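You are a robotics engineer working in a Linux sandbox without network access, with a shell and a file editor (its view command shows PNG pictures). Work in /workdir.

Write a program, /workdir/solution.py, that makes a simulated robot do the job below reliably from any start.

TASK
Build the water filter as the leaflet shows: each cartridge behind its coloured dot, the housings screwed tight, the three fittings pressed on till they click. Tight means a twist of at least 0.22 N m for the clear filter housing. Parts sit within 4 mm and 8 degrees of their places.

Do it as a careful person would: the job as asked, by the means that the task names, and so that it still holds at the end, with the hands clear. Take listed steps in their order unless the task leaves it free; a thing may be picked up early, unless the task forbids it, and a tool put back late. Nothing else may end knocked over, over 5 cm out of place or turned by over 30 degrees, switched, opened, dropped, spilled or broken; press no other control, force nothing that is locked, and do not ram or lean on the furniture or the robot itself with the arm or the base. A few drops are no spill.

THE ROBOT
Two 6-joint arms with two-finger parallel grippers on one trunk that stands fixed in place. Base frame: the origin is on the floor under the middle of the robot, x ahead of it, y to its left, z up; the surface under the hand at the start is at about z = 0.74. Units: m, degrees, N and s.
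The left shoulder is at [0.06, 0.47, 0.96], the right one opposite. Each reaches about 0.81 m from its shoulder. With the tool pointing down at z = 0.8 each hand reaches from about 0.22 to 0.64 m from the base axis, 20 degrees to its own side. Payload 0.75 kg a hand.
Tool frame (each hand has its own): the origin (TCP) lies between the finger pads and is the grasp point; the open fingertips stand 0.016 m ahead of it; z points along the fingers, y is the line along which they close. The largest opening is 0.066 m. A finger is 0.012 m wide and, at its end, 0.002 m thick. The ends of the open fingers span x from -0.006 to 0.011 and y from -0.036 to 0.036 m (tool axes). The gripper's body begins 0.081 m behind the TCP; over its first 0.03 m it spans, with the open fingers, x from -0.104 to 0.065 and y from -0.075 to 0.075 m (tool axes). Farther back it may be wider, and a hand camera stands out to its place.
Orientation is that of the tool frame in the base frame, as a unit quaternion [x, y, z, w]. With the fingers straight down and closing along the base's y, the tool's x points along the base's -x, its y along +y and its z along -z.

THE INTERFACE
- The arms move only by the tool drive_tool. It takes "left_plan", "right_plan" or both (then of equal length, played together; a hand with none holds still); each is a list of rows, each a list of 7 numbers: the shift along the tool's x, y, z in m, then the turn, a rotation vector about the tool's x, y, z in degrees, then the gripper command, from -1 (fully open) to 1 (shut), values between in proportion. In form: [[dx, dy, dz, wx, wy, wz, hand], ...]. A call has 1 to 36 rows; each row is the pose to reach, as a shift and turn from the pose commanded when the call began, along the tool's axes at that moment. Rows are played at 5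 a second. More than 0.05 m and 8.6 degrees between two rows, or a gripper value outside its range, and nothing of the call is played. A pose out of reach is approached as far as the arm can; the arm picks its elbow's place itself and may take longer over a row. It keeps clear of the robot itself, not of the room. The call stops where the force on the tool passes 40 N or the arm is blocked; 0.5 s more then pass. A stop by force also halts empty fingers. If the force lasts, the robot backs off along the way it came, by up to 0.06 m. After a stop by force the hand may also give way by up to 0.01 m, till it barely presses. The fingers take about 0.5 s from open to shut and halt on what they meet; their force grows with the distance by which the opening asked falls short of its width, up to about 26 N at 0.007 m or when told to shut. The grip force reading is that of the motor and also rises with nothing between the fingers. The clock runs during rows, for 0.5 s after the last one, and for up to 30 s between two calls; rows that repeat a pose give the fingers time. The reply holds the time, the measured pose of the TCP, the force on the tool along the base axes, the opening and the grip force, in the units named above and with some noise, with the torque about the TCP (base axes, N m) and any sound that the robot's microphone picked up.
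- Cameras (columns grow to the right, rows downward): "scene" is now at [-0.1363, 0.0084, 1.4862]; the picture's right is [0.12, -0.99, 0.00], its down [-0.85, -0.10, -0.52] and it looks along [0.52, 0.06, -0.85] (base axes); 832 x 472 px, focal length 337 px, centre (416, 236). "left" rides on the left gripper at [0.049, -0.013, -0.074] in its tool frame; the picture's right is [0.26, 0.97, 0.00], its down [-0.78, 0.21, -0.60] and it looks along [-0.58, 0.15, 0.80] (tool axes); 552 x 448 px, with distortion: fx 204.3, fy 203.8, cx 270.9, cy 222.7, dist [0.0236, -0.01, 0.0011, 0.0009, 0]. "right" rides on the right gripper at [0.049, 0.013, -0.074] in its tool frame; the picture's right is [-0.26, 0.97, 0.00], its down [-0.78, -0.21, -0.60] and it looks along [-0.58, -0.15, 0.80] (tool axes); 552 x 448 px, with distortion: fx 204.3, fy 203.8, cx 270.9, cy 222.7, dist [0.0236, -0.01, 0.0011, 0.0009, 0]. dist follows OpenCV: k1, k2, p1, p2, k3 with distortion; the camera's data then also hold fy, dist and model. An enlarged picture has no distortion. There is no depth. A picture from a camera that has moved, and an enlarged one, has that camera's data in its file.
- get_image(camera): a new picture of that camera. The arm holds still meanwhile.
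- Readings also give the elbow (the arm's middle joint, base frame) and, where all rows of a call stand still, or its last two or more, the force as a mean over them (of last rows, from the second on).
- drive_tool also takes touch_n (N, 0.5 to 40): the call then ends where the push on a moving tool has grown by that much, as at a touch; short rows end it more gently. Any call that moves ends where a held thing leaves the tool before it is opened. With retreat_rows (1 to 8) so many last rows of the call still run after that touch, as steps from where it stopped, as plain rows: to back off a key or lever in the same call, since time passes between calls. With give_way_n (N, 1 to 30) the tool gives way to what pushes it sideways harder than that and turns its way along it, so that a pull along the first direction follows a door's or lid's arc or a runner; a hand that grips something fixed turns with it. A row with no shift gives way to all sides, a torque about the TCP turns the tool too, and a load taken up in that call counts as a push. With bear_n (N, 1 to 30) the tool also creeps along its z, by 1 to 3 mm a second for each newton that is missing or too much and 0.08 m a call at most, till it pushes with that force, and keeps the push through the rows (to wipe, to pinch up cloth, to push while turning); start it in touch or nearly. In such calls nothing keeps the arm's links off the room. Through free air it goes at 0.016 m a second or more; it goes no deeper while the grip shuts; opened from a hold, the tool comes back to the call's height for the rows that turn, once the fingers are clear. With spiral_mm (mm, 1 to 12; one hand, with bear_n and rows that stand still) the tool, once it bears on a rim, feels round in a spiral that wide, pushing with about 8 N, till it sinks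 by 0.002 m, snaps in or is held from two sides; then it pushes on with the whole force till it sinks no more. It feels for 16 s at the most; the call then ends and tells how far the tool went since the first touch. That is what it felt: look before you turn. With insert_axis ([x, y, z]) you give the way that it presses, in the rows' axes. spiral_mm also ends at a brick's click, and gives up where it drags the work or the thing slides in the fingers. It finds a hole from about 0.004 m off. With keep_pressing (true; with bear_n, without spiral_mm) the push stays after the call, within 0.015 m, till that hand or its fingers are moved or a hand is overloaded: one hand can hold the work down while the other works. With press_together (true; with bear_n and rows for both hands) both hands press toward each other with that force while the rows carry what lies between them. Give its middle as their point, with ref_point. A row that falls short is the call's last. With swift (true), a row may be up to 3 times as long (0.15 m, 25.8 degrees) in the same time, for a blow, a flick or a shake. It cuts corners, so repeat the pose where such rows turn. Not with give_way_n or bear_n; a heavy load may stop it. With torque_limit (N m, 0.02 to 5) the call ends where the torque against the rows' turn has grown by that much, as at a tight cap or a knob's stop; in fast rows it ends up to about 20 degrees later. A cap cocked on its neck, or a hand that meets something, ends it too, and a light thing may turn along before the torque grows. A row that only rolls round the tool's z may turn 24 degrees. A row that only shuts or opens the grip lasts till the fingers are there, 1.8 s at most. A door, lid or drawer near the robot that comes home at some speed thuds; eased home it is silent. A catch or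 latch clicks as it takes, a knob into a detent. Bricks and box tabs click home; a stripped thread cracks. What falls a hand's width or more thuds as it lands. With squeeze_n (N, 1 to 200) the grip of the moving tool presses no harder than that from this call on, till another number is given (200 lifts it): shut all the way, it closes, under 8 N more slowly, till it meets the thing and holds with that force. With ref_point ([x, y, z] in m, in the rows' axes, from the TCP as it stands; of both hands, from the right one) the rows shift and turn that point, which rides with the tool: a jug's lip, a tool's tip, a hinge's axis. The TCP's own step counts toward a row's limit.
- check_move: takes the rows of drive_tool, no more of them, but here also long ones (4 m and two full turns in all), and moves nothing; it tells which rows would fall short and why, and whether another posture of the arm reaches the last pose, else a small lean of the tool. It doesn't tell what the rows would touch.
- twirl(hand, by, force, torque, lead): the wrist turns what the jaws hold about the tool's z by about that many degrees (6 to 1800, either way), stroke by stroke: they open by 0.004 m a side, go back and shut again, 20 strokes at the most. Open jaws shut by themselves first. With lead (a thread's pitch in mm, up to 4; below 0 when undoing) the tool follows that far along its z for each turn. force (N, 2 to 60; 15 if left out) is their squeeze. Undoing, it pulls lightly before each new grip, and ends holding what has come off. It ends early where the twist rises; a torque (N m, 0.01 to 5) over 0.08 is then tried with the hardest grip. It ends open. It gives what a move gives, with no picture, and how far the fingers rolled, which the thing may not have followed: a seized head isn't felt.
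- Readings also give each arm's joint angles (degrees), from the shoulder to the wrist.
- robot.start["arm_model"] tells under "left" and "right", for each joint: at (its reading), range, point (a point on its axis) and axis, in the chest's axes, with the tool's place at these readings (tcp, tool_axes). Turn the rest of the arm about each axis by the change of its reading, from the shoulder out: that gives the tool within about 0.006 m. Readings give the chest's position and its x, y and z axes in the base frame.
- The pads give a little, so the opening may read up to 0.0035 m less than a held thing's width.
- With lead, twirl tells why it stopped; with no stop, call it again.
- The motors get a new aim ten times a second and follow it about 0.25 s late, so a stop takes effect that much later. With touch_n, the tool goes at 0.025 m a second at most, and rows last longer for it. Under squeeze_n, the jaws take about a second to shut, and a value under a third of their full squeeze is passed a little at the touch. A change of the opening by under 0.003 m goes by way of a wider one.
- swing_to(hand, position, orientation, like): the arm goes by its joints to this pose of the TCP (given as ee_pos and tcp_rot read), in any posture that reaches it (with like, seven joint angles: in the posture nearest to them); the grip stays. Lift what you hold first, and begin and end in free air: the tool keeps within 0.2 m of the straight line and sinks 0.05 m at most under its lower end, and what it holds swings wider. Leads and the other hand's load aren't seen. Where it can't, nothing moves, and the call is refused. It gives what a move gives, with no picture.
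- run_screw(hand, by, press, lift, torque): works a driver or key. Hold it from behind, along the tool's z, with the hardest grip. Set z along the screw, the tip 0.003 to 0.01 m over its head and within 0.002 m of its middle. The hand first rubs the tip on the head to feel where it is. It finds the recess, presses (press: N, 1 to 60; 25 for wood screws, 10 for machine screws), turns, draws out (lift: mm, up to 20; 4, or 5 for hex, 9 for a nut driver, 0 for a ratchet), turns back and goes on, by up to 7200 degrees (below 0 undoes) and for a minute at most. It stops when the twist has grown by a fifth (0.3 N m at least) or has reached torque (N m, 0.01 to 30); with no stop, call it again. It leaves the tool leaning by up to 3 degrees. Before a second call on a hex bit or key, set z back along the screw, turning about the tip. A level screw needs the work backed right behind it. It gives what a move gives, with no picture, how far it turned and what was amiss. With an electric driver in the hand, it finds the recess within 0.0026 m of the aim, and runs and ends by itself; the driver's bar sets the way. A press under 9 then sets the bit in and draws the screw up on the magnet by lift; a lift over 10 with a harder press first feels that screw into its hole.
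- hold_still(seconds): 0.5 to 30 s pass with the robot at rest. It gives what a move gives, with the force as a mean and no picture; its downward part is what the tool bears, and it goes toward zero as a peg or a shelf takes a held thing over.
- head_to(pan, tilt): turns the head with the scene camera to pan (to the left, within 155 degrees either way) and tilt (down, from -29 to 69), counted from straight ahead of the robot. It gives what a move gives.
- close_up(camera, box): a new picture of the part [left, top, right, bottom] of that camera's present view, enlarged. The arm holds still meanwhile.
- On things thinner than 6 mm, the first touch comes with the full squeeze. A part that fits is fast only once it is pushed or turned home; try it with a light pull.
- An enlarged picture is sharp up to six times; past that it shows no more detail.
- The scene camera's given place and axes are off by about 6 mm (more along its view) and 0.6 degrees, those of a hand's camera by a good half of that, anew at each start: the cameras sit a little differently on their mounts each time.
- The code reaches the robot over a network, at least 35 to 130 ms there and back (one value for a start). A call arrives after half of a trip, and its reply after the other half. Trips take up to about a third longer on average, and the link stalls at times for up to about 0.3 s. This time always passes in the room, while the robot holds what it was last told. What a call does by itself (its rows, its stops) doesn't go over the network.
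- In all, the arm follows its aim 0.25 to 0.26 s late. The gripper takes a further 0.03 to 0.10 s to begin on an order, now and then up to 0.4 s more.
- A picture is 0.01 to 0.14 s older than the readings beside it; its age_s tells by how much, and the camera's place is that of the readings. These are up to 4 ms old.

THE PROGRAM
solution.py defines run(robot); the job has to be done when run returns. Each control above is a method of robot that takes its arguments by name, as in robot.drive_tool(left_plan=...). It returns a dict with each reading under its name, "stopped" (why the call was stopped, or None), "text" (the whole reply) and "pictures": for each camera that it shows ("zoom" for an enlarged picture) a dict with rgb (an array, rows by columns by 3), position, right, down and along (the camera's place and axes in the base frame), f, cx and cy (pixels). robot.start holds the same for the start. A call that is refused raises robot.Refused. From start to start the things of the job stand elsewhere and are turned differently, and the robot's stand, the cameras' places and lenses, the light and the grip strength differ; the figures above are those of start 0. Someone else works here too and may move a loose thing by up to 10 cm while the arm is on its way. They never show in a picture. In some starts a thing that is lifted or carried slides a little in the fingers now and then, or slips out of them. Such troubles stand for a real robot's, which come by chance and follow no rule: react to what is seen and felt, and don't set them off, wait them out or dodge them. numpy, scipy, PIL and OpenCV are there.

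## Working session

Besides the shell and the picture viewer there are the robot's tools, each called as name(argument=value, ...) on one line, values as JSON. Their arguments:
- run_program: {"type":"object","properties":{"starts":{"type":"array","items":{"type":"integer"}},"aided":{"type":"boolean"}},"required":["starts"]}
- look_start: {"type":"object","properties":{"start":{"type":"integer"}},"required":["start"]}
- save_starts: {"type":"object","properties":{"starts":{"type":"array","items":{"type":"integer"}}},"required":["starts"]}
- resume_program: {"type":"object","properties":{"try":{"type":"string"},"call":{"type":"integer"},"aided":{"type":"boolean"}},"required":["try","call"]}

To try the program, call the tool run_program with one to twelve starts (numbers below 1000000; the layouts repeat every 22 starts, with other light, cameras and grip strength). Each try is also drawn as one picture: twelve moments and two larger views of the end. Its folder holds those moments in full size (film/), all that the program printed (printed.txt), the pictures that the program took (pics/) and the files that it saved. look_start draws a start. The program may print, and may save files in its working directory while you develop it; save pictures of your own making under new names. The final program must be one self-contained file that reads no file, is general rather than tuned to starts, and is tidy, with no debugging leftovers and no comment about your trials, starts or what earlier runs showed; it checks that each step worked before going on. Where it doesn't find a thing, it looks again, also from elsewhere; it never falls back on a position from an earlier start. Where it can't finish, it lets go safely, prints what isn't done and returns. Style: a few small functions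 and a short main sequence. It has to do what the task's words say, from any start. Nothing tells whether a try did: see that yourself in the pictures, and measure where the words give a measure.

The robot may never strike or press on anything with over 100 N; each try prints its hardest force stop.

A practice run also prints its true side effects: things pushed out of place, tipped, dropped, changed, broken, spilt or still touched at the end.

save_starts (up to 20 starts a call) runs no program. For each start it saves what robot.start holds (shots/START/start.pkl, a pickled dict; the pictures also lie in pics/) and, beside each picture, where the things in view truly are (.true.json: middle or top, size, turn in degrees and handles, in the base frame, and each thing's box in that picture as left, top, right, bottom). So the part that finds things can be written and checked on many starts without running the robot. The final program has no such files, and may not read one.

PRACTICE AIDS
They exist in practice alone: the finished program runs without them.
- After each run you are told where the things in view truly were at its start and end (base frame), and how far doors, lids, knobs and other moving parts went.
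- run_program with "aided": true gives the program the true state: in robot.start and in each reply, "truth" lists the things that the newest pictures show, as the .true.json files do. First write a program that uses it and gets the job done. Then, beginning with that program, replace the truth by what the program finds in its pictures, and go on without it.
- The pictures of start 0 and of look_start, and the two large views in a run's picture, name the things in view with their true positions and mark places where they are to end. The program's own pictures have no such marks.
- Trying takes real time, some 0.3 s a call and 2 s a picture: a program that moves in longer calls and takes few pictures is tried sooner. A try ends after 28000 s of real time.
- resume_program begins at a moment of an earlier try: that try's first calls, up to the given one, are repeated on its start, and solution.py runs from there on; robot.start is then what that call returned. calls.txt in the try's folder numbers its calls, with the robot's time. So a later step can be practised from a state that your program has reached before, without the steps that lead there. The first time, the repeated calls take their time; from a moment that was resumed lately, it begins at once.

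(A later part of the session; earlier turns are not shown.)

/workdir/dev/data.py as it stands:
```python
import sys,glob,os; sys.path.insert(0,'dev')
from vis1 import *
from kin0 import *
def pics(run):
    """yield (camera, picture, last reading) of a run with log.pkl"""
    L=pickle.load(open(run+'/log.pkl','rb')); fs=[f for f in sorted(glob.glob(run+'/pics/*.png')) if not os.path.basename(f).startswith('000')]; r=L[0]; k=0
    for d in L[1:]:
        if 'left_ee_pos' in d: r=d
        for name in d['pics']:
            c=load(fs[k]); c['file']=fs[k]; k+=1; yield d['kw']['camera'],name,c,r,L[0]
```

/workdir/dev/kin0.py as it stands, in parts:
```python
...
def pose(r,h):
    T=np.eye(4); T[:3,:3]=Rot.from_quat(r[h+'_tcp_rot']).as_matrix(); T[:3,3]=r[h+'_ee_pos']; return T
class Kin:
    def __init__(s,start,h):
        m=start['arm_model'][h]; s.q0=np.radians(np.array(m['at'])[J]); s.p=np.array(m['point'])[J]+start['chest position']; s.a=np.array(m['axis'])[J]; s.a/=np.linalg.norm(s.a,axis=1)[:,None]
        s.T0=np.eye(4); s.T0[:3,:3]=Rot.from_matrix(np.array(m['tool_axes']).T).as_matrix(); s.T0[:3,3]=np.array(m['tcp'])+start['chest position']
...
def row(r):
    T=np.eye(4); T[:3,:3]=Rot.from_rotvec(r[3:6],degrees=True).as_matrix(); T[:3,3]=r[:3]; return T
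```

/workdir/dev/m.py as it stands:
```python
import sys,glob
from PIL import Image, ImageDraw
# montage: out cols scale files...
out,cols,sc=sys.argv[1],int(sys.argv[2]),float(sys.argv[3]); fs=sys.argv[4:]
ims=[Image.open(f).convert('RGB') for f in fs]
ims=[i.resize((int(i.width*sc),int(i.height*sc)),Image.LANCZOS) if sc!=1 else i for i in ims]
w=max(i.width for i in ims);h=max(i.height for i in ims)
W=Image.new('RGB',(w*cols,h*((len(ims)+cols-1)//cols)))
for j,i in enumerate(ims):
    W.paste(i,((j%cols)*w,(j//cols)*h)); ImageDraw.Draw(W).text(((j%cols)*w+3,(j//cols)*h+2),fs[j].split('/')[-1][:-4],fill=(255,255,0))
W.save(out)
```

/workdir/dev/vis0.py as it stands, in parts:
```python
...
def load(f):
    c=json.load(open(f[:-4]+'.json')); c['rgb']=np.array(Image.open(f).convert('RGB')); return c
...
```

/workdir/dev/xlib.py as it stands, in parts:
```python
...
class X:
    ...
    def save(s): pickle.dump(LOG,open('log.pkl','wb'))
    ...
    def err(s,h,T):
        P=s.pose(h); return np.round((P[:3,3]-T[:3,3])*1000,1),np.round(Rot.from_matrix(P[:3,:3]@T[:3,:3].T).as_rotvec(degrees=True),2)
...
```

View /workdir/pics/a.png

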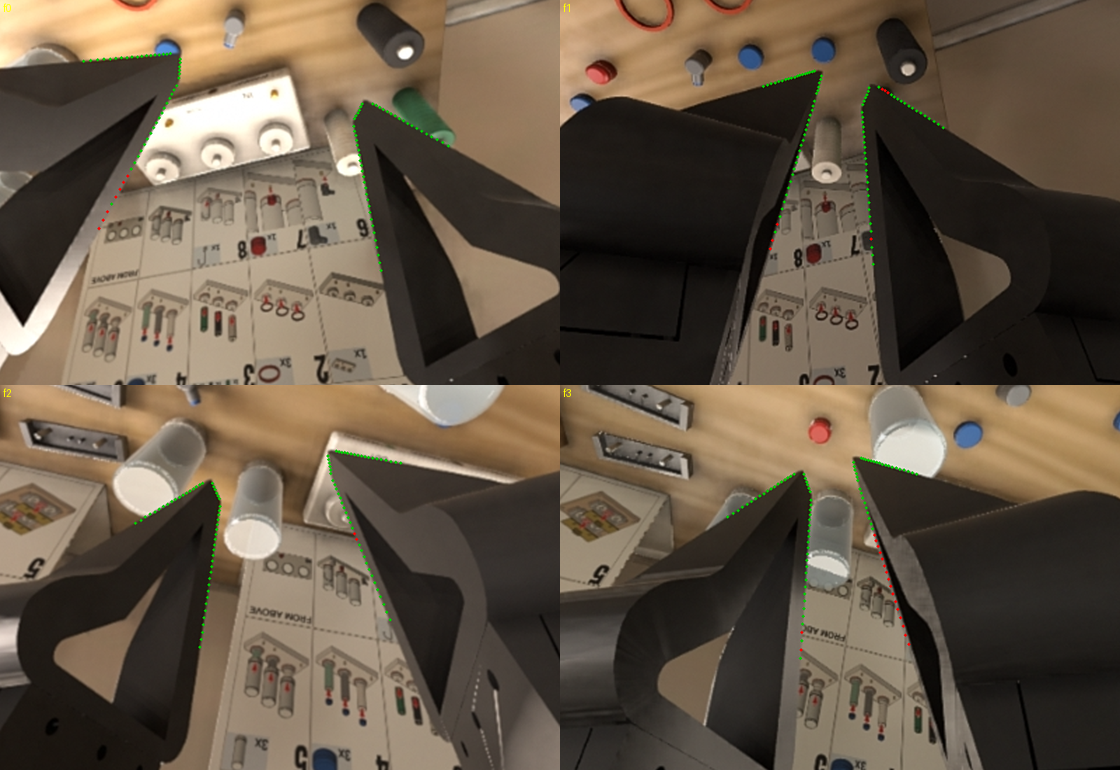

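```bash
mkdir -p /workdir/src; cd /workdir
cat > src/10_geometry.py <<'EOF'

# ---------------------------------------------------------------- geometry

def frame(position=(0, 0, 0), rotvec=(0, 0, 0)):
    T = np.eye(4)
    T[:3, :3] = cv2.Rodrigues(np.array(rotvec, float))[0]
    T[:3, 3] = position
    return T


def rotvec(T):
    return Rotation.from_matrix(T[:3, :3]).as_rotvec()


def apply(T, points):
    return np.asarray(points, float) @ T[:3, :3].T + T[:3, 3]


def shifted(T, shift):
    return frame(shift) @ T


def moved(T, twist, centre):
    """T after a shift twist[:3] and a turn twist[3:] about the point centre."""
    return frame(centre + twist[:3], twist[3:]) @ frame(-centre) @ T


def difference(A, B):
    """The shift and the turn about B's origin that take B to A."""
    return np.r_[A[:3, 3] - B[:3, 3], rotvec(A @ inv(B))]


def unit(v):
    return v / (norm(v, axis=-1, keepdims=True) + 1e-12)


def hidden_by(points, eye, cylinders):
    """Which points lie behind upright cylinders (x, y, radius, bottom, top), seen from eye."""
    hidden = np.zeros(len(points), bool)
    ray = eye - points
    for x, y, radius, bottom, top in cylinders:
        q = points[:, :2] - (x, y)
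        a, b = (ray[:, :2] ** 2).sum(1) + 1e-12, (q * ray[:, :2]).sum(1)
        root = np.sqrt(np.maximum(b * b - a * ((q ** 2).sum(1) - radius ** 2), 0))
        span = np.sort((np.array([[bottom], [top]]) - points[:, 2]) / (ray[:, 2] + 1e-12), axis=0)
        hidden |= np.maximum(np.maximum((-b - root) / a, span[0]), 1e-3) < np.minimum((root - b) / a, span[1])
    return hidden
EOF
cat > src/20_edges.py <<'EOF'

# ---------------------------------------------------------------- edge models
# An edge model is an array with one row for each point: its place (3), its tangent (3),
# a direction that leads out of the surface there (3), and the contrast expected across it.

ANY, LIGHT, DARK, RED, BLUE, GREEN, BRASS, PALE = range(8)
CONTRAST = np.array([[0, 0, 0], [.33, .33, .33], [-.33, -.33, -.33], [1, -1, 0], [-1, 0, 1],
                     [-1, 1, 0], [0, 0, -.8], [-.7, 0, 1]], np.float32)


def line_edges(a, b, outward, contrast, step):
    a, b = np.array(a, float), np.array(b, float)
    count = max(int(norm(b - a) / step), 1)
    points = a + (b - a) * (np.arange(count)[:, None] + 0.5) / count
    return np.c_[points, np.tile(np.r_[unit(b - a), outward, contrast], (count, 1))]


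def turned_edges(profile, eye, step, at=(0, 0)):
    """The outline of a turned shape. The profile runs from the top down in rows of radius and
    height (mm), contrast as an outline and contrast as an inner crease (None: not looked for)."""
    r, z = np.array([row[:2] for row in profile]).T / 1000
    eye = eye - (*at, 0)
    bearing, distance = np.arctan2(eye[1], eye[0]), np.hypot(*eye[:2])
    count = max(int(2 * np.pi * r.max() / step), 12)
    angle = bearing + np.arange(count) * 2 * np.pi / count
    radial, around = [np.c_[np.cos(a), np.sin(a), 0 * a] for a in (angle, angle + np.pi / 2)]
    out, up = -np.diff(z), np.diff(r)
    facing = out[:, None] * (radial @ eye - r[:-1, None]) + (up * (eye[2] - z[:-1]))[:, None] > 0
    facing = np.vstack([np.full(count, eye[2] > z[0]), facing, np.full(count, eye[2] < z[-1])])
    edges = [np.zeros((0, 10))]
    for k, (_, _, outline, crease) in enumerate(profile):
        for seen, contrast in ((facing[k] != facing[k + 1], outline), (facing[k] & facing[k + 1], crease)):
            if contrast is not None:
                edges.append(np.c_[radial * r[k] + (0, 0, z[k]), around, radial, np.full(count, contrast)][seen])
        if k + 1 < len(r) and out[k] > step / 2 and outline is not None:
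            cosine = (r[k] - up[k] * (eye[2] - z[k]) / out[k]) / distance
            for a in (bearing + np.arccos(cosine) * np.array([1, -1]) if abs(cosine) < 1 else ()):
                u = np.array([np.cos(a), np.sin(a), 0])
                edges.append(line_edges(u * r[k] + (0, 0, z[k]), u * r[k + 1] + (0, 0, z[k + 1]), u, outline, step))
    return np.vstack(edges) + np.r_[at, np.zeros(8)]


def base_edges(eye, step):
    edges = [turned_edges(shape, eye, step, at) for at in BOSSES for shape in (BOSS, PEG)]
    edges += [turned_edges(STUB, eye, step * 0.6, at) for at in STUBS.values()]
    for axis, side in ((0, 1), (0, -1), (1, 1), (1, -1)):
        outward, along = side * np.eye(3)[axis], np.eye(3)[1 - axis] * (SLAB[1 - axis] - 0.006)
        beyond = eye @ outward - SLAB[axis]
        if beyond < 0:
            over_bevel = eye[2] - SLAB[2] > -beyond
            middle = outward * (SLAB[axis] - BEVEL * (not over_bevel)) + (0, 0, SLAB[2] - BEVEL * over_bevel)
            edges.append(line_edges(middle - along, middle + along, outward, LIGHT, step * 1.5))
    edges = np.vstack(edges)
    solid = [(*at, *size) for at in BOSSES for size in ((0.0212, 0.028, 0.0427), (0.0048, 0.043, 0.054))]
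    return edges[~hidden_by(edges[:, :3], eye, solid)]


def finger_edges(width):
    edges = []
    for side in (1, -1):
        near, far, root, near_back, shoulder = (FINGER + (0, width / 2, 0)) * (1, side, 1)
        edges += [line_edges(near, far, (0, -side, 0), DARK, 0.001),
                  line_edges(far, (far + root) / 2, (0, -side, 0), DARK, 0.0015),
                  line_edges(near_back, shoulder, (0, side, 0), DARK, 0.002)]
    return np.vstack(edges)
EOF
cat > src/30_picture.py <<'EOF'

# ---------------------------------------------------------------- pictures

def camera_pose(data):
    axes = np.array([data["right"], data["down"], data["along"]]).T
    return frame(data["position"], Rotation.from_matrix(axes).as_rotvec())


class Picture:
    """An undistorted picture, its camera's pose, and a mask of the pixels that may be used."""

    def __init__(self, data, pose):
        self.rgb, self.pose = data["rgb"].astype(np.float32), pose
        self.focal, self.centre = data["f"], np.array([data["cx"], data["cy"]])
        self.usable = np.zeros(self.rgb.shape[:2], np.uint8)
        self.usable[4:-4, 4:-4] = 1
        self.slopes = {}

    def project(self, points):
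        local = apply(inv(self.pose), points)
        return local[..., :2] / np.maximum(local[..., 2:], 0.005) * self.focal + self.centre

    def hide(self, points):
        hull = cv2.convexHull(self.project(points).clip(-3000, 3000).astype(np.int32))
        cv2.fillConvexPoly(self.usable, hull, 0)

    def slope(self, contrast, blur):
        """The gradient of the colour that marks this contrast, as the height of a step."""
        if (contrast, blur) not in self.slopes:
            grey = cv2.GaussianBlur(self.rgb @ CONTRAST[contrast or LIGHT], (0, 0), blur)
            both = np.dstack([cv2.Sobel(grey, -1, 1, 0), cv2.Sobel(grey, -1, 0, 1)])
            self.slopes[contrast, blur] = both * (-0.3 * blur) * self.usable[..., None]
        return self.slopes[contrast, blur]

    def agreement(self, pixels, normals, contrasts, blur):
        """How well the picture shows an edge at each pixel (hypotheses by points), from 0 to 1."""
        result = np.zeros(pixels.shape[:2], np.float32)
        normals = np.broadcast_to(normals, pixels.shape)
        for contrast in np.unique(contrasts):
            these = contrasts == contrast
            g, n = sample(self.slope(contrast, blur), pixels[:, these]), normals[:, these]
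            across = g[..., 0] * n[..., 0] + g[..., 1] * n[..., 1]
            across = (np.abs(across) if contrast == ANY else across) - np.abs(g[..., 0] * n[..., 1] - g[..., 1] * n[..., 0])
            result[:, these] = across.clip(0) / (across.clip(0) + FAINT)
        return result

    def nearest_edges(self, pixels, normals, contrasts, reach):
        """For each point the way along its normal to the likeliest edge, and that edge's strength."""
        way = np.arange(-reach - 3, reach + 3.1, 0.5)
        lines = pixels[:, None] + way[:, None] * normals[:, None]
        colours = sum(sample(self.rgb, lines + k * normals[:, None, ::-1] * (1, -1)) for k in (-2, 0, 2)) / 3
        change = -gaussian_filter1d(colours, 2.0, axis=1, order=1) * 6
        height = np.where(contrasts[:, None] == ANY, norm(change, axis=2) * 0.6,
                          np.einsum("nkc,nc->nk", change, CONTRAST[contrasts]))[:, 5:-5]
        peak = (height[:, 1:-1] >= height[:, :-2]) & (height[:, 1:-1] > height[:, 2:]) & (height[:, 1:-1] > 0)
        merit = peak * np.sqrt(height[:, 1:-1].clip(0)) * np.exp(-(way[6:-6] / reach) ** 2)
        best = merit.argmax(1)
        a, b, c = [height[np.arange(len(best)), best + k] for k in range(3)]
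        found = merit.max(1) > 0
        return (way[6:-6][best] + 0.25 * (a - c) / np.minimum(a - 2 * b + c, -1e-6)) * found, found * b / (abs(b) + FAINT)


def sample(image, pixels):
    pixels = pixels.astype(np.float32)
    return np.concatenate([cv2.remap(image, part, None, cv2.INTER_LINEAR)
                           for part in np.array_split(pixels, len(pixels) // 30000 + 1)])


def linearise(picture, model, pose, spread, centre):
    """A model's usable edge points in the picture, and how they move with each unknown."""
    edges = model(apply(inv(pose), picture.pose[:3, 3]), pose)
    points = apply(pose, edges[:, :3])
    keep = sample(picture.usable, picture.project(points)[None])[0] > 0 if len(points) else []
    edges, points = edges[keep], points[keep]
    pixels = picture.project(points)
    tangent, outward = [picture.project(points + 1e-4 * edges[:, k:k + 3] @ pose[:3, :3].T) - pixels for k in (3, 6)]
    normals = unit(tangent)[:, ::-1] * (1, -1)
    normals *= np.where((normals * outward).sum(1) < 0, -1, 1)[:, None]
    shifts = spread[:3].T[:, None] + np.cross(spread[3:].T[:, None], points - centre)
    return pixels, normals, edges[:, 9].astype(int), (picture.project(points + 1e-3 * shifts) - pixels) * 1e3


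def search(picture, pixels, normals, contrasts, motion):
    """A few likely values of the unknowns, found by trying many, from blurred to sharp."""
    random, size = np.random.default_rng(0), len(motion)
    stiffness = np.einsum("anc,bnc->ab", motion, motion) / len(pixels)
    trials = random.normal(size=(4000, size)) * 1.2
    widest = np.sqrt(np.linalg.eigvalsh(stiffness)[-1])
    for blur in [b for b in (8, 4, 2) if b < widest / 2.5] + [1.2]:
        step = np.linalg.cholesky(inv(stiffness / (1.2 * blur) ** 2 + 2 * np.eye(size)))
        for _ in range(2):
            places = pixels + np.tensordot(trials, motion, 1)
            merit = picture.agreement(places, normals, contrasts, blur).mean(1) - 0.004 * (trials ** 2).sum(1)
            best, left = [], trials[np.argsort(-merit)[:400]]
            while len(left) and len(best) < 12:
                best.append(left[0])
                left = left[(((left - left[0]) @ stiffness) * (left - left[0])).sum(1) > (0.8 * blur) ** 2]
            trials = np.vstack([best, np.repeat(best, 60, 0) + random.normal(size=(60 * len(best), size)) @ step.T * 0.6])
    return best[:4]


def fit(picture, model, pose, spread, centre=None):
    """Fit an edge model whose pose may be off by twists of spread @ (unit normal unknowns)."""
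    centre = pose[:3, 3] if centre is None else centre
    size = spread.shape[1]
    start = linearise(picture, model, pose, spread, centre)
    best = Fit(pose, np.zeros(size), np.eye(size), 0.0, -np.inf)
    if len(start[0]) < 15:
        return best
    for x in search(picture, *[a[::len(start[0]) // 250 + 1] for a in start[:3]], start[3][:, ::len(start[0]) // 250 + 1]):
        for reach in (5, 4, 3, 2, 2):
            twist = spread @ x
            pixels, normals, contrasts, motion = linearise(picture, model, moved(pose, twist, centre), spread, centre + twist[:3])
            if len(pixels) < 15:
                break
            offset, strength = picture.nearest_edges(pixels, normals, contrasts, reach)
            slope, step = np.einsum("knc,nc->nk", motion, normals), np.zeros(size)
            for _ in range(4):
                weight = strength / (1 + ((offset - slope @ step) / (reach / 3)) ** 2) ** 2
                information = slope.T @ (slope * weight[:, None]) / EDGE_NOISE ** 2 + np.eye(size)
                step = np.linalg.solve(information, slope.T @ (weight * offset) / EDGE_NOISE ** 2 - x)
            x = x + step
        else:
            merit = weight.sum() / max(len(weight), len(start[0])) - 0.004 * x @ x
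            if merit > best.merit:
                best = Fit(moved(pose, spread @ x, centre), x, inv(information), weight.mean(), merit)
    return best
EOF
cat > src/00_head.py <<'EOF'
"""Builds the water filter of the leaflet: rings, cartridges, end pieces, housings, fittings."""
from collections import namedtuple

import cv2
import numpy as np
from numpy.linalg import inv, norm
from scipy.ndimage import gaussian_filter1d
from scipy.spatial.transform import Rotation

Fit = namedtuple("Fit", "pose unknowns covariance quality merit")
FAINT = 12.0
EDGE_NOISE = 1.5
EOF
cat > src/25_shapes.py <<'EOF'

# The filter base, in its own frame: x to the back, y to the left, z up from the table.
SLAB, BEVEL = (0.060, 0.125, 0.028), 0.0034
BOSSES = [(0.022, 0.083), (0.022, 0.0), (0.022, -0.083)]
STUBS = {"elbow": (-0.042, 0.1), "knob": (-0.042, -0.04), "spout": (-0.042, -0.1)}
BOSS = [(21.7, 43, LIGHT, LIGHT), (23, 41.3, None, None), (23, 39, DARK, None), (22.8, 28, None, None)]
PEG = [(4.4, 55, LIGHT, LIGHT), (5.8, 53.6, None, None), (5.8, 52, DARK, None), (5.8, 43, DARK, None)]
STUB = [(3.2, 40, BRASS, None), (4.4, 38.8, BRASS, None), (4.4, 28, BRASS, None)]
FINGER = np.array([[8.15, 0, 16], [-1.6, 0, 16], [-20.35, 5.4, -35], [8.15, 2.16, 16], [14.5, 15.3, -15]]) / 1000
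FINGER_HULL = np.array([[9, -1, 17], [-2.5, -1, 17], [9, 3.5, 17], [-2.5, 3.5, 17], [-30, 6, -60], [27, 6, -60],
                        [16, 17, -15], [26, 40, -50], [-26, 40, -50]]) / 1000
EOF
cat > dev/lib.py <<'EOF'
import glob,sys,pickle,json,os,time
sys.path.insert(0,'/workdir/dev')
exec(''.join(open(f).read() for f in sorted(glob.glob('/workdir/src/*.py'))))
from PIL import Image
import data as D
from kin0 import Kin,J as JJ
np.set_printoptions(precision=2,suppress=True,linewidth=170)
def draw(pic,model,pose,name,sc=1.5):
    px,n,c,_=linearise(pic,model,pose,np.eye(6)[:,:1],pose[:3,3]); im=pic.rgb.copy(); im[pic.usable==0]*=0.7; im[pic.usable==0,2]+=40
    im=cv2.resize(im.clip(0,255).astype(np.uint8),None,fx=sc,fy=sc,interpolation=cv2.INTER_CUBIC)
    if len(px):
      o,s=pic.nearest_edges(px,n,c,2)
      for p,oo,ss in zip(px,o,s): cv2.circle(im,tuple(((p+.5)*sc).astype(int)),1,(0,220,0) if abs(oo)<1 and ss>.3 else (255,0,255),-1)
    if name: Image.fromarray(im).save(name)
    return im
def undist(c):
    if 'dist' not in c: return c
    K=np.array([[c['f'],0,c['cx']],[0,c['fy'],c['cy']],[0,0,1]]); K2=K.copy(); K2[1,1]=c['f']
    return dict(c,rgb=cv2.undistort(c['rgb'],K,np.array(c['dist'],float),None,K2))
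EOF
cat > dev/err.py <<'EOF'
exec(open('dev/lib.py').read())
out=[]
for st in(0,1,7,8,12,15):
    A=list(D.pics('runs/007_start%d'%st)); b=[t for t in A[0][4]['truth'] if 'base' in t['name']][0]
    B=frame([*b['centre'][:2],0.74],[0,0,np.radians(b['yaw']+90)])
    for h in('left','right'):
        for cam,name,c,r,s in A:
            if name==h and r[h+'_gripper_width']>0.06:
                M0=inv(D.pose(r,h))@camera_pose(c); p=Picture(undist(c),M0); w=r[h+'_gripper_width']
                S=np.zeros((6,6)); S[:3,:3]=M0[:3,:3]*[.003,.003,.006]; S[3:,3:]=np.eye(3)*.005
                f=fit(p,lambda e,T:finger_edges(w),np.eye(4),S,M0[:3,3]); M=inv(f.pose)@M0
                print(st,h,'mount',difference(M,M0)[:3]*1000,'q %.2f'%f.quality)
        for cam,name,c,r,s in A:
            if cam==h and name=='zoom':
                R=camera_pose(c)@inv(M0); p=Picture(c,R@M)
                for sd in(1,-1): p.hide(apply(R,(FINGER_HULL+(0,.033,0))*(1,sd,1)))
                model=lambda e,T:base_edges(e,0.002); t=time.time()
                f=fit(p,model,B,np.diag([.006]*3+[.045]*3),R[:3,3]); Tt=B@inv(f.pose)@R; d=difference(Tt,R)
                print('   ',c['file'][-12:-9],np.array(r[h+'_joint angles'])[JJ],d[:3]*1000,np.degrees(d[3:]),'q %.2f t %.1f'%(f.quality,time.time()-t))
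                draw(p,model,f.pose,'pics/e_%d_%s.png'%(st,c['file'][-12:-9]),1); out.append((st,h,R,Tt,f,r,s))
pickle.dump([(a,b,c,d,tuple(e),f,g) for a,b,c,d,e,f,g in out],open('dev/err.pkl','wb'))
EOF
python3 dev/err.py
```

```text
0 left mount [ 2.51  1.25 -2.84] q 0.77
0 left mount [ 2.55  1.11 -2.81] q 0.77
    029 [40.3 16.8 84.8  0.1 73.2 -0.2] [ 2.79 -3.16  3.96] [ 1.42 -0.31 -0.04] q 0.49 t 1.6
    035 [44.  25.  81.1 -9.3 61.8 36.6] [ 2.56 -3.14  2.75] [ 1.34 -0.65 -0.34] q 0.51 t 1.3
    041 [ 38.7  27.6  81.   22.9  48.8 -47.9] [-1.3  -2.02 -1.71] [ 1.   -1.1  -0.53] q 0.48 t 1.4
    047 [36.  28.2 92.6  0.5 29.1 -0.6] [-0.91 -3.31  1.48] [ 1.09 -0.46 -0.83] q 0.46 t 1.2
    053 [ 49.7  28.6  96.6 -47.7  28.   69.5] [-2.42 -5.49  1.71] [ 0.68 -1.1  -1.29] q 0.57 t 0.9
    059 [ 34.7  27.5  92.2  18.8  39.7 -41.8] [-1.32 -2.14 -0.43] [ 1.03 -0.64 -0.74] q 0.46 t 1.0
    065 [42.7 31.2 95.3 -0.5 11.4  0.4] [-3.38 -4.3   0.79] [ 0.74 -1.1  -1.05] q 0.48 t 1.0
    071 [53.2 27.5 72.6 -7.9 73.3 50. ] [ 3.3  -1.68  2.06] [ 0.79 -0.96 -0.58] q 0.59 t 1.2
    077 [ 39.8  16.5  89.3   4.8  72.  -63.9] [ 1.05 -1.57 -2.15] [ 0.77 -0.91 -0.72] q 0.46 t 0.9
0 right mount [-0.3  -1.24 -1.37] q 0.70
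0 right mount [-0.56 -1.03 -1.52] q 0.73
    100 [52.  43.1 40.7  0.  90.9  0. ] [5.34 1.35 0.2 ] [-1.2  -1.54 -0.27] q 0.49 t 0.9
    106 [46.8 48.1 55.8  0.  46.1 -0.2] [-0.63  3.64  0.65] [-1.25 -1.1   0.64] q 0.45 t 0.9
    112 [ 57.9  49.   58.3 -30.4  40.6  48.2] [-3.85  5.55  2.2 ] [-0.4  -1.84  1.15] q 0.55 t 0.8
    118 [ 46.4  48.9  53.3  14.4  57.  -34.4] [-0.29  2.   -1.49] [-1.43 -1.2   0.47] q 0.44 t 1.0
    124 [52.  52.1 55.1 -0.1 30.7  0. ] [-2.99  4.52 -0.79] [-0.4  -1.29  1.56] q 0.51 t 0.8
    130 [ 52.1  42.1  47.5   4.5  89.2 -62. ] [2.46 2.04 0.26] [-1.58 -1.79 -0.24] q 0.48 t 1.0
1 left mount [ 0.1  -1.06  0.1 ] q 0.72
1 left mount [ 0.14 -1.01 -0.01] q 0.70
    029 [50.6 32.7 59.5 -0.1 82.5  0. ] [ 2.62 -0.    3.95] [-0.18  1.08 -5.71] q 0.52 t 1.5
    035 [53.  41.2 53.2 -8.4 72.9 34.4] [ 1.18 -0.38  2.59] [ 1.34  0.55 -5.41] q 0.50 t 0.9
    041 [ 47.8  45.8  48.6  18.7  61.9 -40.8] [-0.1   1.22  2.61] [-0.25 -2.32 -5.04] q 0.48 t 1.2
    047 [45.3 40.  71.1  0.3 38.8 -0.2] [0.71 1.37 1.57] [ 1.48 -1.43 -4.86] q 0.47 t 1.1
    053 [ 57.3  41.4  72.7 -35.4  35.6  55. ] [-0.08  2.24  0.91] [ 3.   -1.24 -4.18] q 0.51 t 1.0
    059 [ 44.9  40.3  69.   15.8  49.5 -36.8] [-0.02  0.9   1.86] [-0.07 -1.85 -5.08] q 0.45 t 1.3
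    065 [51.  44.4 69.8 -0.3 23.3  0.1] [0.5  2.13 1.81] [ 1.94 -2.66 -3.99] q 0.50 t 1.6
    071 [ 50.9  32.   64.5   4.   81.5 -62.3] [-2.3   1.5  -0.29] [-1.01 -0.02 -5.9 ] q 0.43 t 1.0
1 right mount [ 7.6   3.57 -6.72] q 0.68
1 right mount [ 7.86  3.46 -7.31] q 0.68
    094 [44.6 20.3 79.7  0.  75.4 -0.1] [ 6.11 -3.57  0.89] [-1.94  2.28  1.89] q 0.48 t 0.9
    100 [47.7 27.6 76.9 -9.2 62.8 36.2] [ 4.36 -3.58 -0.21] [-2.71  1.69  1.24] q 0.46 t 0.8
    106 [ 42.3  31.3  74.5  21.9  51.2 -46.3] [ 1.27  1.7  -4.74] [-2.    1.21  2.81] q 0.39 t 1.0
    112 [39.7 29.7 89.1  0.4 30.7 -0.3] [ 2.57 -1.57 -4.5 ] [-2.4   1.8   1.92] q 0.41 t 1.1
    118 [ 52.8  30.9  92.3 -44.8  28.7  66.1] [ 7.72 -4.48 -1.59] [-3.03 -0.52  0.13] q 0.50 t 1.0
    124 [ 38.7  29.8  88.1  18.2  41.3 -40.9] [ 0.38 -0.27 -3.06] [-1.57  1.85  2.76] q 0.42 t 0.7
    130 [46.2 33.9 90.1 -0.5 13.7  0.6] [ 2.51 -0.48 -6.8 ] [-2.47  0.92  2.1 ] q 0.46 t 0.9
    135 [56.4 32.5 64.5 -7.4 76.8 49.1] [ 5.24 -4.25  1.1 ] [-2.59  1.48  1.24] q 0.56 t 1.0
    141 [ 44.3  20.   84.2   4.8  73.8 -63.5] [ 2.86 -2.3  -1.85] [-1.86  1.77  2.31] q 0.41 t 1.4
7 left mount [ 3.89 -2.34 -5.42] q 0.70
7 left mount [ 3.64 -2.54 -5.19] q 0.71
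    029 [52.7 20.6 79.3 -0.1 75.2  0. ] [5.48 2.8  0.86] [1.37 1.59 2.13] q 0.40 t 1.5
    035 [54.8 28.6 75.4 -9.1 63.6 36. ] [ 2.13  3.42 -1.59] [1.03 0.86 2.19] q 0.43 t 1.3
    041 [ 48.5  32.4  72.8  21.9  51.9 -45.9] [ 1.42  2.27 -3.37] [0.93 1.41 1.39] q 0.48 t 1.1
    047 [46.3 29.1 89.6  0.2 30.4 -0.1] [ 3.28  2.9  -3.94] [0.4  1.62 1.7 ] q 0.45 t 1.1
    053 [ 59.4  31.6  91.1 -43.9  28.9  64.9] [ 6.04  4.35 -2.84] [0.23 0.38 2.45] q 0.41 t 0.7
    059 [ 45.6  30.5  87.9  18.6  41.8 -41.7] [ 2.37  2.7  -2.29] [0.65 1.75 1.5 ] q 0.45 t 0.9
    065 [52.5 34.7 89.3 -1.3 13.3  1.2] [ 3.55  2.83 -4.98] [0.43 1.7  1.61] q 0.44 t 1.8
    071 [63.2 35.6 58.7 -7.5 79.1 48.9] [ 2.24  4.46 -1.23] [1.04 0.54 2.15] q 0.44 t 1.3
    077 [ 52.6  20.9  83.    4.7  73.9 -63.5] [ 3.5   3.33 -1.3 ] [1.24 0.68 1.83] q 0.47 t 1.4
7 right mount [ 1.67  0.67 -3.59] q 0.72
7 right mount [ 1.49  0.66 -3.44] q 0.72
    100 [51.5 18.6 81.9  0.1 74.4 -0.1] [ 5.78 -3.05 -1.53] [-1.28  1.07 -1.09] q 0.33 t 1.4
    106 [53.9 26.6 78.8 -8.9 62.3 36.3] [ 3.2  -2.71 -1.26] [-1.48  0.67 -1.48] q 0.40 t 2.0
    112 [ 48.   30.4  76.3  22.4  50.1 -46.9] [ 5.59 -1.79 -6.38] [-0.61  1.5  -0.24] q 0.37 t 0.9
    118 [45.6 27.9 92.4  0.3 29.1 -0.2] [ 2.66 -3.11 -3.37] [-0.89  1.32 -1.07] q 0.32 t 1.0
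    124 [ 58.8  30.1  93.6 -46.3  28.4  68.2] [ 5.38 -3.93 -2.56] [-0.75  0.1  -1.71] q 0.33 t 0.9
    130 [ 44.8  28.6  90.6  18.7  40.3 -41.5] [ 1.59 -2.95 -3.55] [-0.69  0.97 -0.62] q 0.35 t 0.8
    136 [51.9 33.  91.8 -2.4 12.9  2.5] [ 3.54 -3.01 -5.42] [-0.64  1.15 -0.66] q 0.35 t 0.9
    141 [62.7 32.8 63.3 -7.6 77.2 49.1] [ 3.09 -3.01 -1.37] [-1.53  0.19 -1.26] q 0.40 t 1.0
    147 [ 51.7  19.1  85.9   4.8  73.5 -63.5] [ 2.88 -4.76 -1.68] [-1.07  0.37 -1.  ] q 0.37 t 0.7
8 left mount [-5.6   0.12  1.65] q 0.79
8 left mount [-5.52  0.11  1.6 ] q 0.79
8 right mount [-1.23 -0.34  4.39] q 0.64
8 right mount [-1.24 -0.33  5.  ] q 0.64
    047 [34.9  9.7 94.9  0.1 70.1 -0.4] [ 2.88 -0.96  4.58] [ 0.87  3.1  -0.64] q 0.50 t 1.1
    053 [ 39.5  18.1  92.1 -10.   57.7  37.9] [-1.14 -1.92  0.39] [ 0.63  2.08 -1.03] q 0.48 t 1.1
    059 [ 33.9  20.3  92.5  25.   44.6 -51.2] [ 1.98 -3.49  1.77] [ 1.28  1.42 -0.45] q 0.44 t 0.8
    065 [ 31.3  23.  101.7   0.6  25.2  -0.5] [ 1.65 -4.02 -0.49] [ 0.54  2.27 -1.3 ] q 0.42 t 0.9
    071 [ 46.2  22.6 107.2 -55.3  25.   78.5] [ 2.81 -7.02 -1.62] [ 0.11  0.96 -2.13] q 0.51 t 1.2
    077 [ 29.8  21.9 102.4  21.2  35.5 -45.2] [ 1.79 -2.55  1.49] [ 1.05  1.9  -0.89] q 0.45 t 0.8
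    083 [ 38.7  25.5 105.4   0.2   6.8  -0.8] [ 2.46 -4.4  -1.85] [ 0.36  1.41 -1.65] q 0.46 t 0.8
    089 [49.4 19.1 85.9 -8.  68.4 50.9] [-0.49 -2.17  1.61] [ 0.69  2.38 -0.74] q 0.61 t 1.0
    095 [ 34.1   9.9  98.8   4.9  69.2 -64.1] [-0.03 -1.73  1.57] [ 1.28  1.59 -0.59] q 0.44 t 1.3
12 left mount [ 0.93  2.25 -0.74] q 0.65
12 left mount [ 0.93  2.26 -1.12] q 0.65
    029 [47.  24.3 73.3  0.1 77.6 -0.1] [ 0.95 -4.    4.03] [-1.19  0.55  1.47] q 0.49 t 0.8
    035 [49.6 32.2 68.9 -8.6 66.4 35.4] [-1.13 -3.47  1.79] [-1.22 -0.1   1.14] q 0.46 t 0.8
    041 [ 44.5  35.5  67.4  21.   53.4 -44.6] [-0.19 -1.5   2.  ] [-1.57  0.02  1.33] q 0.49 t 0.8
    047 [42.  32.9 83.   0.7 33.  -0.8] [ 0.2  -1.57  1.35] [-1.74 -0.21  1.14] q 0.45 t 0.9
    053 [ 54.6  34.3  86.1 -40.9  30.4  61.3] [-1.51 -2.87  0.54] [-1.77  0.13  0.84] q 0.47 t 0.8
    059 [ 41.1  33.6  81.7  17.3  44.  -39.4] [ 1.04 -2.    1.69] [-1.53  0.24  1.39] q 0.46 t 1.0
    065 [48.2 37.3 83.7 -0.9 16.8  0.8] [ 0.13 -1.8   2.09] [-1.8   0.06  1.16] q 0.52 t 0.8
    071 [58.3 38.6 53.9 -7.4 81.3 48.3] [-0.93 -2.92  2.44] [-1.4   0.28  1.  ] q 0.47 t 1.0
    077 [ 46.8  24.2  77.4   4.6  76.3 -63.3] [ 0.5  -2.44  2.96] [-1.46  0.5   1.27] q 0.51 t 0.8
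12 right mount [-2.28  0.26  3.54] q 0.76
12 right mount [-2.4  -0.05  3.82] q 0.75
    100 [48.5 27.3 68.6  0.  79.1  0. ] [ 7.38 -0.11  0.86] [-3.57 -0.92  1.82] q 0.44 t 1.0
    106 [51.  35.6 63.3 -8.7 68.6 35. ] [ 2.34  1.15 -0.62] [-3.84 -2.07  1.69] q 0.45 t 1.1
    112 [ 45.8  39.   60.4  20.2  56.6 -43.4] [  2.14   1.53 -11.08] [-2.91 -1.7   2.64] q 0.38 t 0.8
    118 [43.3 35.5 78.6  0.4 35.5 -0.5] [-0.69  2.81 -4.85] [-3.64 -1.31  2.66] q 0.38 t 0.9
    124 [ 55.8  36.9  80.9 -39.3  32.   59.5] [ 0.48  4.83 -1.43] [-3.36 -2.73  2.16] q 0.45 t 0.9
    130 [ 42.8  36.1  76.7  16.7  46.2 -38.7] [-1.03  0.41 -5.55] [-3.26 -1.18  3.02] q 0.39 t 1.1
    136 [49.2 39.9 78.5 -1.4 19.5  1.3] [-3.34  4.93 -6.53] [-3.44 -1.95  2.72] q 0.42 t 0.8
    142 [59.4 42.9 46.2 -7.4 84.7 48.1] [ 3.21  0.22 -0.82] [-3.3  -2.27  1.21] q 0.48 t 1.2
    148 [ 48.4  27.   73.    4.5  77.8 -63.1] [ 4.55 -2.42 -1.16] [-3.19 -1.49  2.2 ] q 0.44 t 1.0
15 left mount [ 1.02 -2.57 -0.9 ] q 0.70
15 left mount [ 0.92 -2.81 -0.3 ] q 0.73
    030 [50.8 32.7 59.5 -0.2 82.8 -0.2] [ 4.03  3.59 -3.72] [1.64 0.41 0.95] q 0.34 t 1.2
    035 [52.9 41.4 52.8 -8.5 73.1 34.2] [ 2.41  3.96 -0.98] [1.72 0.61 1.42] q 0.37 t 1.2
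    041 [ 47.7  45.8  48.4  18.6  61.7 -40.3] [ 1.15  1.73 -3.96] [1.81 0.84 0.57] q 0.39 t 1.2
    047 [45.3 40.2 70.7  0.6 38.8 -0.5] [ 1.43  2.4  -3.13] [1.4  1.03 0.77] q 0.37 t 1.1
    053 [ 57.2  41.2  72.9 -35.4  35.3  54.8] [ 4.1   3.72 -1.46] [1.14 0.39 1.24] q 0.30 t 0.9
    059 [ 44.7  40.6  68.2  15.4  50.  -36.9] [ 1.26  1.54 -3.92] [1.47 1.   0.31] q 0.34 t 1.1
    065 [50.8 44.2 70.4  0.  23.1  0. ] [ 2.39  2.13 -3.9 ] [1.35 1.28 0.42] q 0.37 t 0.9
    071 [ 50.9  32.   64.6   4.2  81.3 -62.4] [ 4.55  3.78 -6.47] [1.2  0.06 0.29] q 0.36 t 0.7
15 right mount [-0.01 -3.46 -1.24] q 0.63
15 right mount [-0.26 -3.59 -1.36] q 0.65
    094 [44.6 19.9 80.3  0.  74.7 -0.1] [ 1.09 -2.74 -2.51] [ 0.27  0.76 -1.29] q 0.32 t 1.1
    100 [47.7 27.9 76.4 -9.2 63.1 36.4] [ 4.01 -2.68  0.3 ] [-0.09  1.76 -2.02] q 0.28 t 1.1
    106 [ 42.4  31.2  74.8  22.   51.1 -46.4] [ 2.91  0.29 -2.29] [ 0.15  1.59 -1.29] q 0.36 t 1.0
    112 [39.5 30.3 89.2  1.  30.2 -1.3] [ 5.91 -3.14  0.29] [ 0.47  3.63 -1.65] q 0.31 t 0.8
    118 [ 53.1  31.   92.1 -45.1  29.1  66.9] [ 4.83 -4.43 -1.03] [ 0.21  1.31 -2.2 ] q 0.27 t 0.8
    124 [ 38.8  29.8  88.2  18.4  41.5 -40.8] [ 0.79 -2.26 -1.02] [ 0.48  1.21 -1.35] q 0.30 t 0.8
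    129 [46.1 33.8 89.9  1.8 14.1 -1.9] [ 6.23 -3.66 -3.9 ] [ 1.21  1.88 -0.52] q 0.29 t 0.7
    135 [56.5 32.4 64.1 -7.8 76.8 49.4] [ 3.02 -1.81 -0.08] [-0.45  1.24 -1.87] q 0.35 t 0.8
    141 [ 44.3  19.5  84.8   4.4  73.4 -63.1] [-0.19 -2.82 -2.86] [ 0.46  0.56 -1.24] q 0.31 t 0.8
```

```bash
cd /workdir; cat > dev/err2.py <<'EOF'
exec(open('dev/lib.py').read())
O=pickle.load(open('dev/err.pkl','rb'))
def build(K,q,R,mode,h):
    T,Jm=K.fk(q); cols=[Jm[:,j]*np.radians(2) for j in range(6)]; p=R[:3,3]
    def rot(a,c=p): return np.r_[np.cross(a,p-c),a]
    cols+=[np.r_[np.eye(3)[i],0,0,0]*.001 for i in range(3)]+[rot(np.array([0,0,.005]),np.array([.5,0,.74]))]
    if 'world' in mode: cols+=[np.r_[np.eye(3)[i],0,0,0]*.005 for i in range(3)]
    if 'tool' in mode: cols+=[np.r_[R[:3,i],0,0,0]*.003 for i in range(3)]+[rot(R[:3,i]*.01) for i in range(3)]
    if 'cam' in mode: cols+=[np.r_[R[:3,i],0,0,0]*.0005 for i in range(3)]+[rot(R[:3,i]*.005) for i in range(3)]
    if 'grav' in mode:
        com=T[:3,3]-T[:3,2]*.11
        for j in (1,2,3,4): 
            v=Jm[:3,j]+np.cross(Jm[3:,j],com-T[:3,3]); cols.append(Jm[:,j]*v[2]*[0,.03,.05,.3,.3][j])
    if 'scale' in mode: cols+=[Jm[:,j]*(q[j]-[.8,.5,1.4,0,.8,0][j])*.01 for j in range(6)]
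    return np.array(cols).T
for mode in ([],['cam'],['cam','world'],['cam','grav'],['cam','world','grav'],['tool','world','grav'],['cam','grav','scale']):
  allr=[]
  for key in sorted({(o[0],o[1]) for o in O}):
    os_=[o for o in O if (o[0],o[1])==key]; h=key[1]; K=Kin(os_[0][6],h); A=[];y=[];W=[]
    for st,h,R,Tt,f,r,s in os_:
        q=K.ik(R,np.radians(np.array(r[h+'_joint angles'])[JJ])); S=np.diag([.006]*3+[.045]*3)
        A.append(build(K,q,R,mode,h)); y.append(difference(Tt,R)); W.append(inv(S@f[2]@S+np.diag([.0004]*3+[.002]*3)**2))
    def solve(idx):
        H=np.eye(A[0].shape[1])+sum(A[i].T@W[i]@A[i] for i in idx); return np.linalg.solve(H,sum(A[i].T@W[i]@y[i] for i in idx))
    n=len(A); res=np.array([y[i]-A[i]@solve([k for k in range(n) if k!=i]) for i in range(n)])*([1000]*3+[57.3]*3); allr.append(res)
    if mode==['cam','grav']: x=solve(range(n)); print(key,x[:6]*2,x[-4:],np.sqrt((res**2).mean(0)))
  r=np.vstack(allr); print(mode,'rms',np.sqrt((r**2).mean(0)),'max',abs(r).max(0))
EOF
python3 dev/err2.py; python3 dev/m.py pics/a.png 3 1 pics/e_15_{053,112}.png pics/e_7_124.png pics/e_12_112.png pics/e_1_047.png pics/e_8_083.png
```

```text
[] rms [1.52 0.8  1.52 0.24 0.45 0.21] max [4.2  2.45 5.47 0.89 2.19 1.05]
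['cam'] rms [1.44 0.82 1.44 0.25 0.44 0.2 ] max [4.39 2.64 5.13 0.9  2.25 1.03]
['cam', 'world'] rms [1.35 0.8  1.45 0.24 0.45 0.21] max [3.94 2.71 5.38 0.94 2.17 1.06]
(0, 'left') [ 0.54  0.42  0.22 -1.61 -0.34  0.15] [ 0.22  0.21  0.18 -0.03] [1.03 0.7  1.8  0.22 0.41 0.2 ]
(0, 'right') [ 0.9   0.15 -0.09 -2.53 -0.52  1.24] [-0.   -0.15 -0.08 -0.14] [1.73 0.27 0.87 0.23 0.29 0.25]
(1, 'left') [-0.26 -0.05  0.28  0.79 -0.07 -5.82] [ 0.26 -0.13 -0.03 -0.05] [1.48 0.67 1.29 0.22 0.41 0.11]
(1, 'right') [-0.01  1.44 -0.99 -0.65  2.95 -1.31] [ 0.17  0.75  0.18 -0.07] [1.64 0.77 1.36 0.27 0.4  0.16]
(7, 'left') [-0.34  1.05 -1.06 -0.1   1.57  1.85] [ 0.28 -0.03  0.09  0.04] [1.07 0.44 0.78 0.11 0.3  0.09]
(7, 'right') [-0.28  0.46 -0.16 -0.41  1.35  1.07] [-0.34  0.58  0.    0.09] [1.55 1.06 1.24 0.23 0.3  0.18]
(8, 'right') [-0.68  0.26  0.03  1.88  1.02 -0.26] [-0.14  0.7  -0.18 -0.07] [1.56 1.01 1.04 0.27 0.56 0.09]
(12, 'left') [-0.01 -0.14 -0.28  0.7  -0.55  0.97] [-0.19 -0.04 -0.04  0.04] [0.77 0.55 1.3  0.15 0.37 0.13]
(12, 'right') [ 0.9   0.37 -0.65 -3.5   1.37 -0.75] [-0.88  0.52  0.04  0.  ] [1.71 1.1  1.6  0.19 0.37 0.13]
(15, 'left') [-0.02  1.58 -0.84 -0.84  1.41  1.11] [ 0.95 -0.09  0.18 -0.09] [1.06 0.58 1.98 0.31 0.14 0.27]
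(15, 'right') [-0.48 -0.36  0.46  0.76  0.9   1.27] [-0.82  0.87  0.14  0.  ] [1.84 1.09 2.18 0.49 0.9  0.42]
['cam', 'grav'] rms [1.44 0.81 1.48 0.26 0.45 0.2 ] max [4.26 2.54 4.91 1.01 2.26 1.03]
['cam', 'world', 'grav'] rms [1.34 0.8  1.46 0.26 0.46 0.21] max [3.77 2.64 5.24 1.05 2.19 1.05]
['tool', 'world', 'grav'] rms [1.37 0.95 1.42 0.27 0.47 0.21] max [4.07 3.37 5.02 1.11 2.18 1.04]
['cam', 'grav', 'scale'] rms [1.44 0.8  1.48 0.28 0.45 0.21] max [4.25 2.49 4.73 1.03 2.27 1.03]
```

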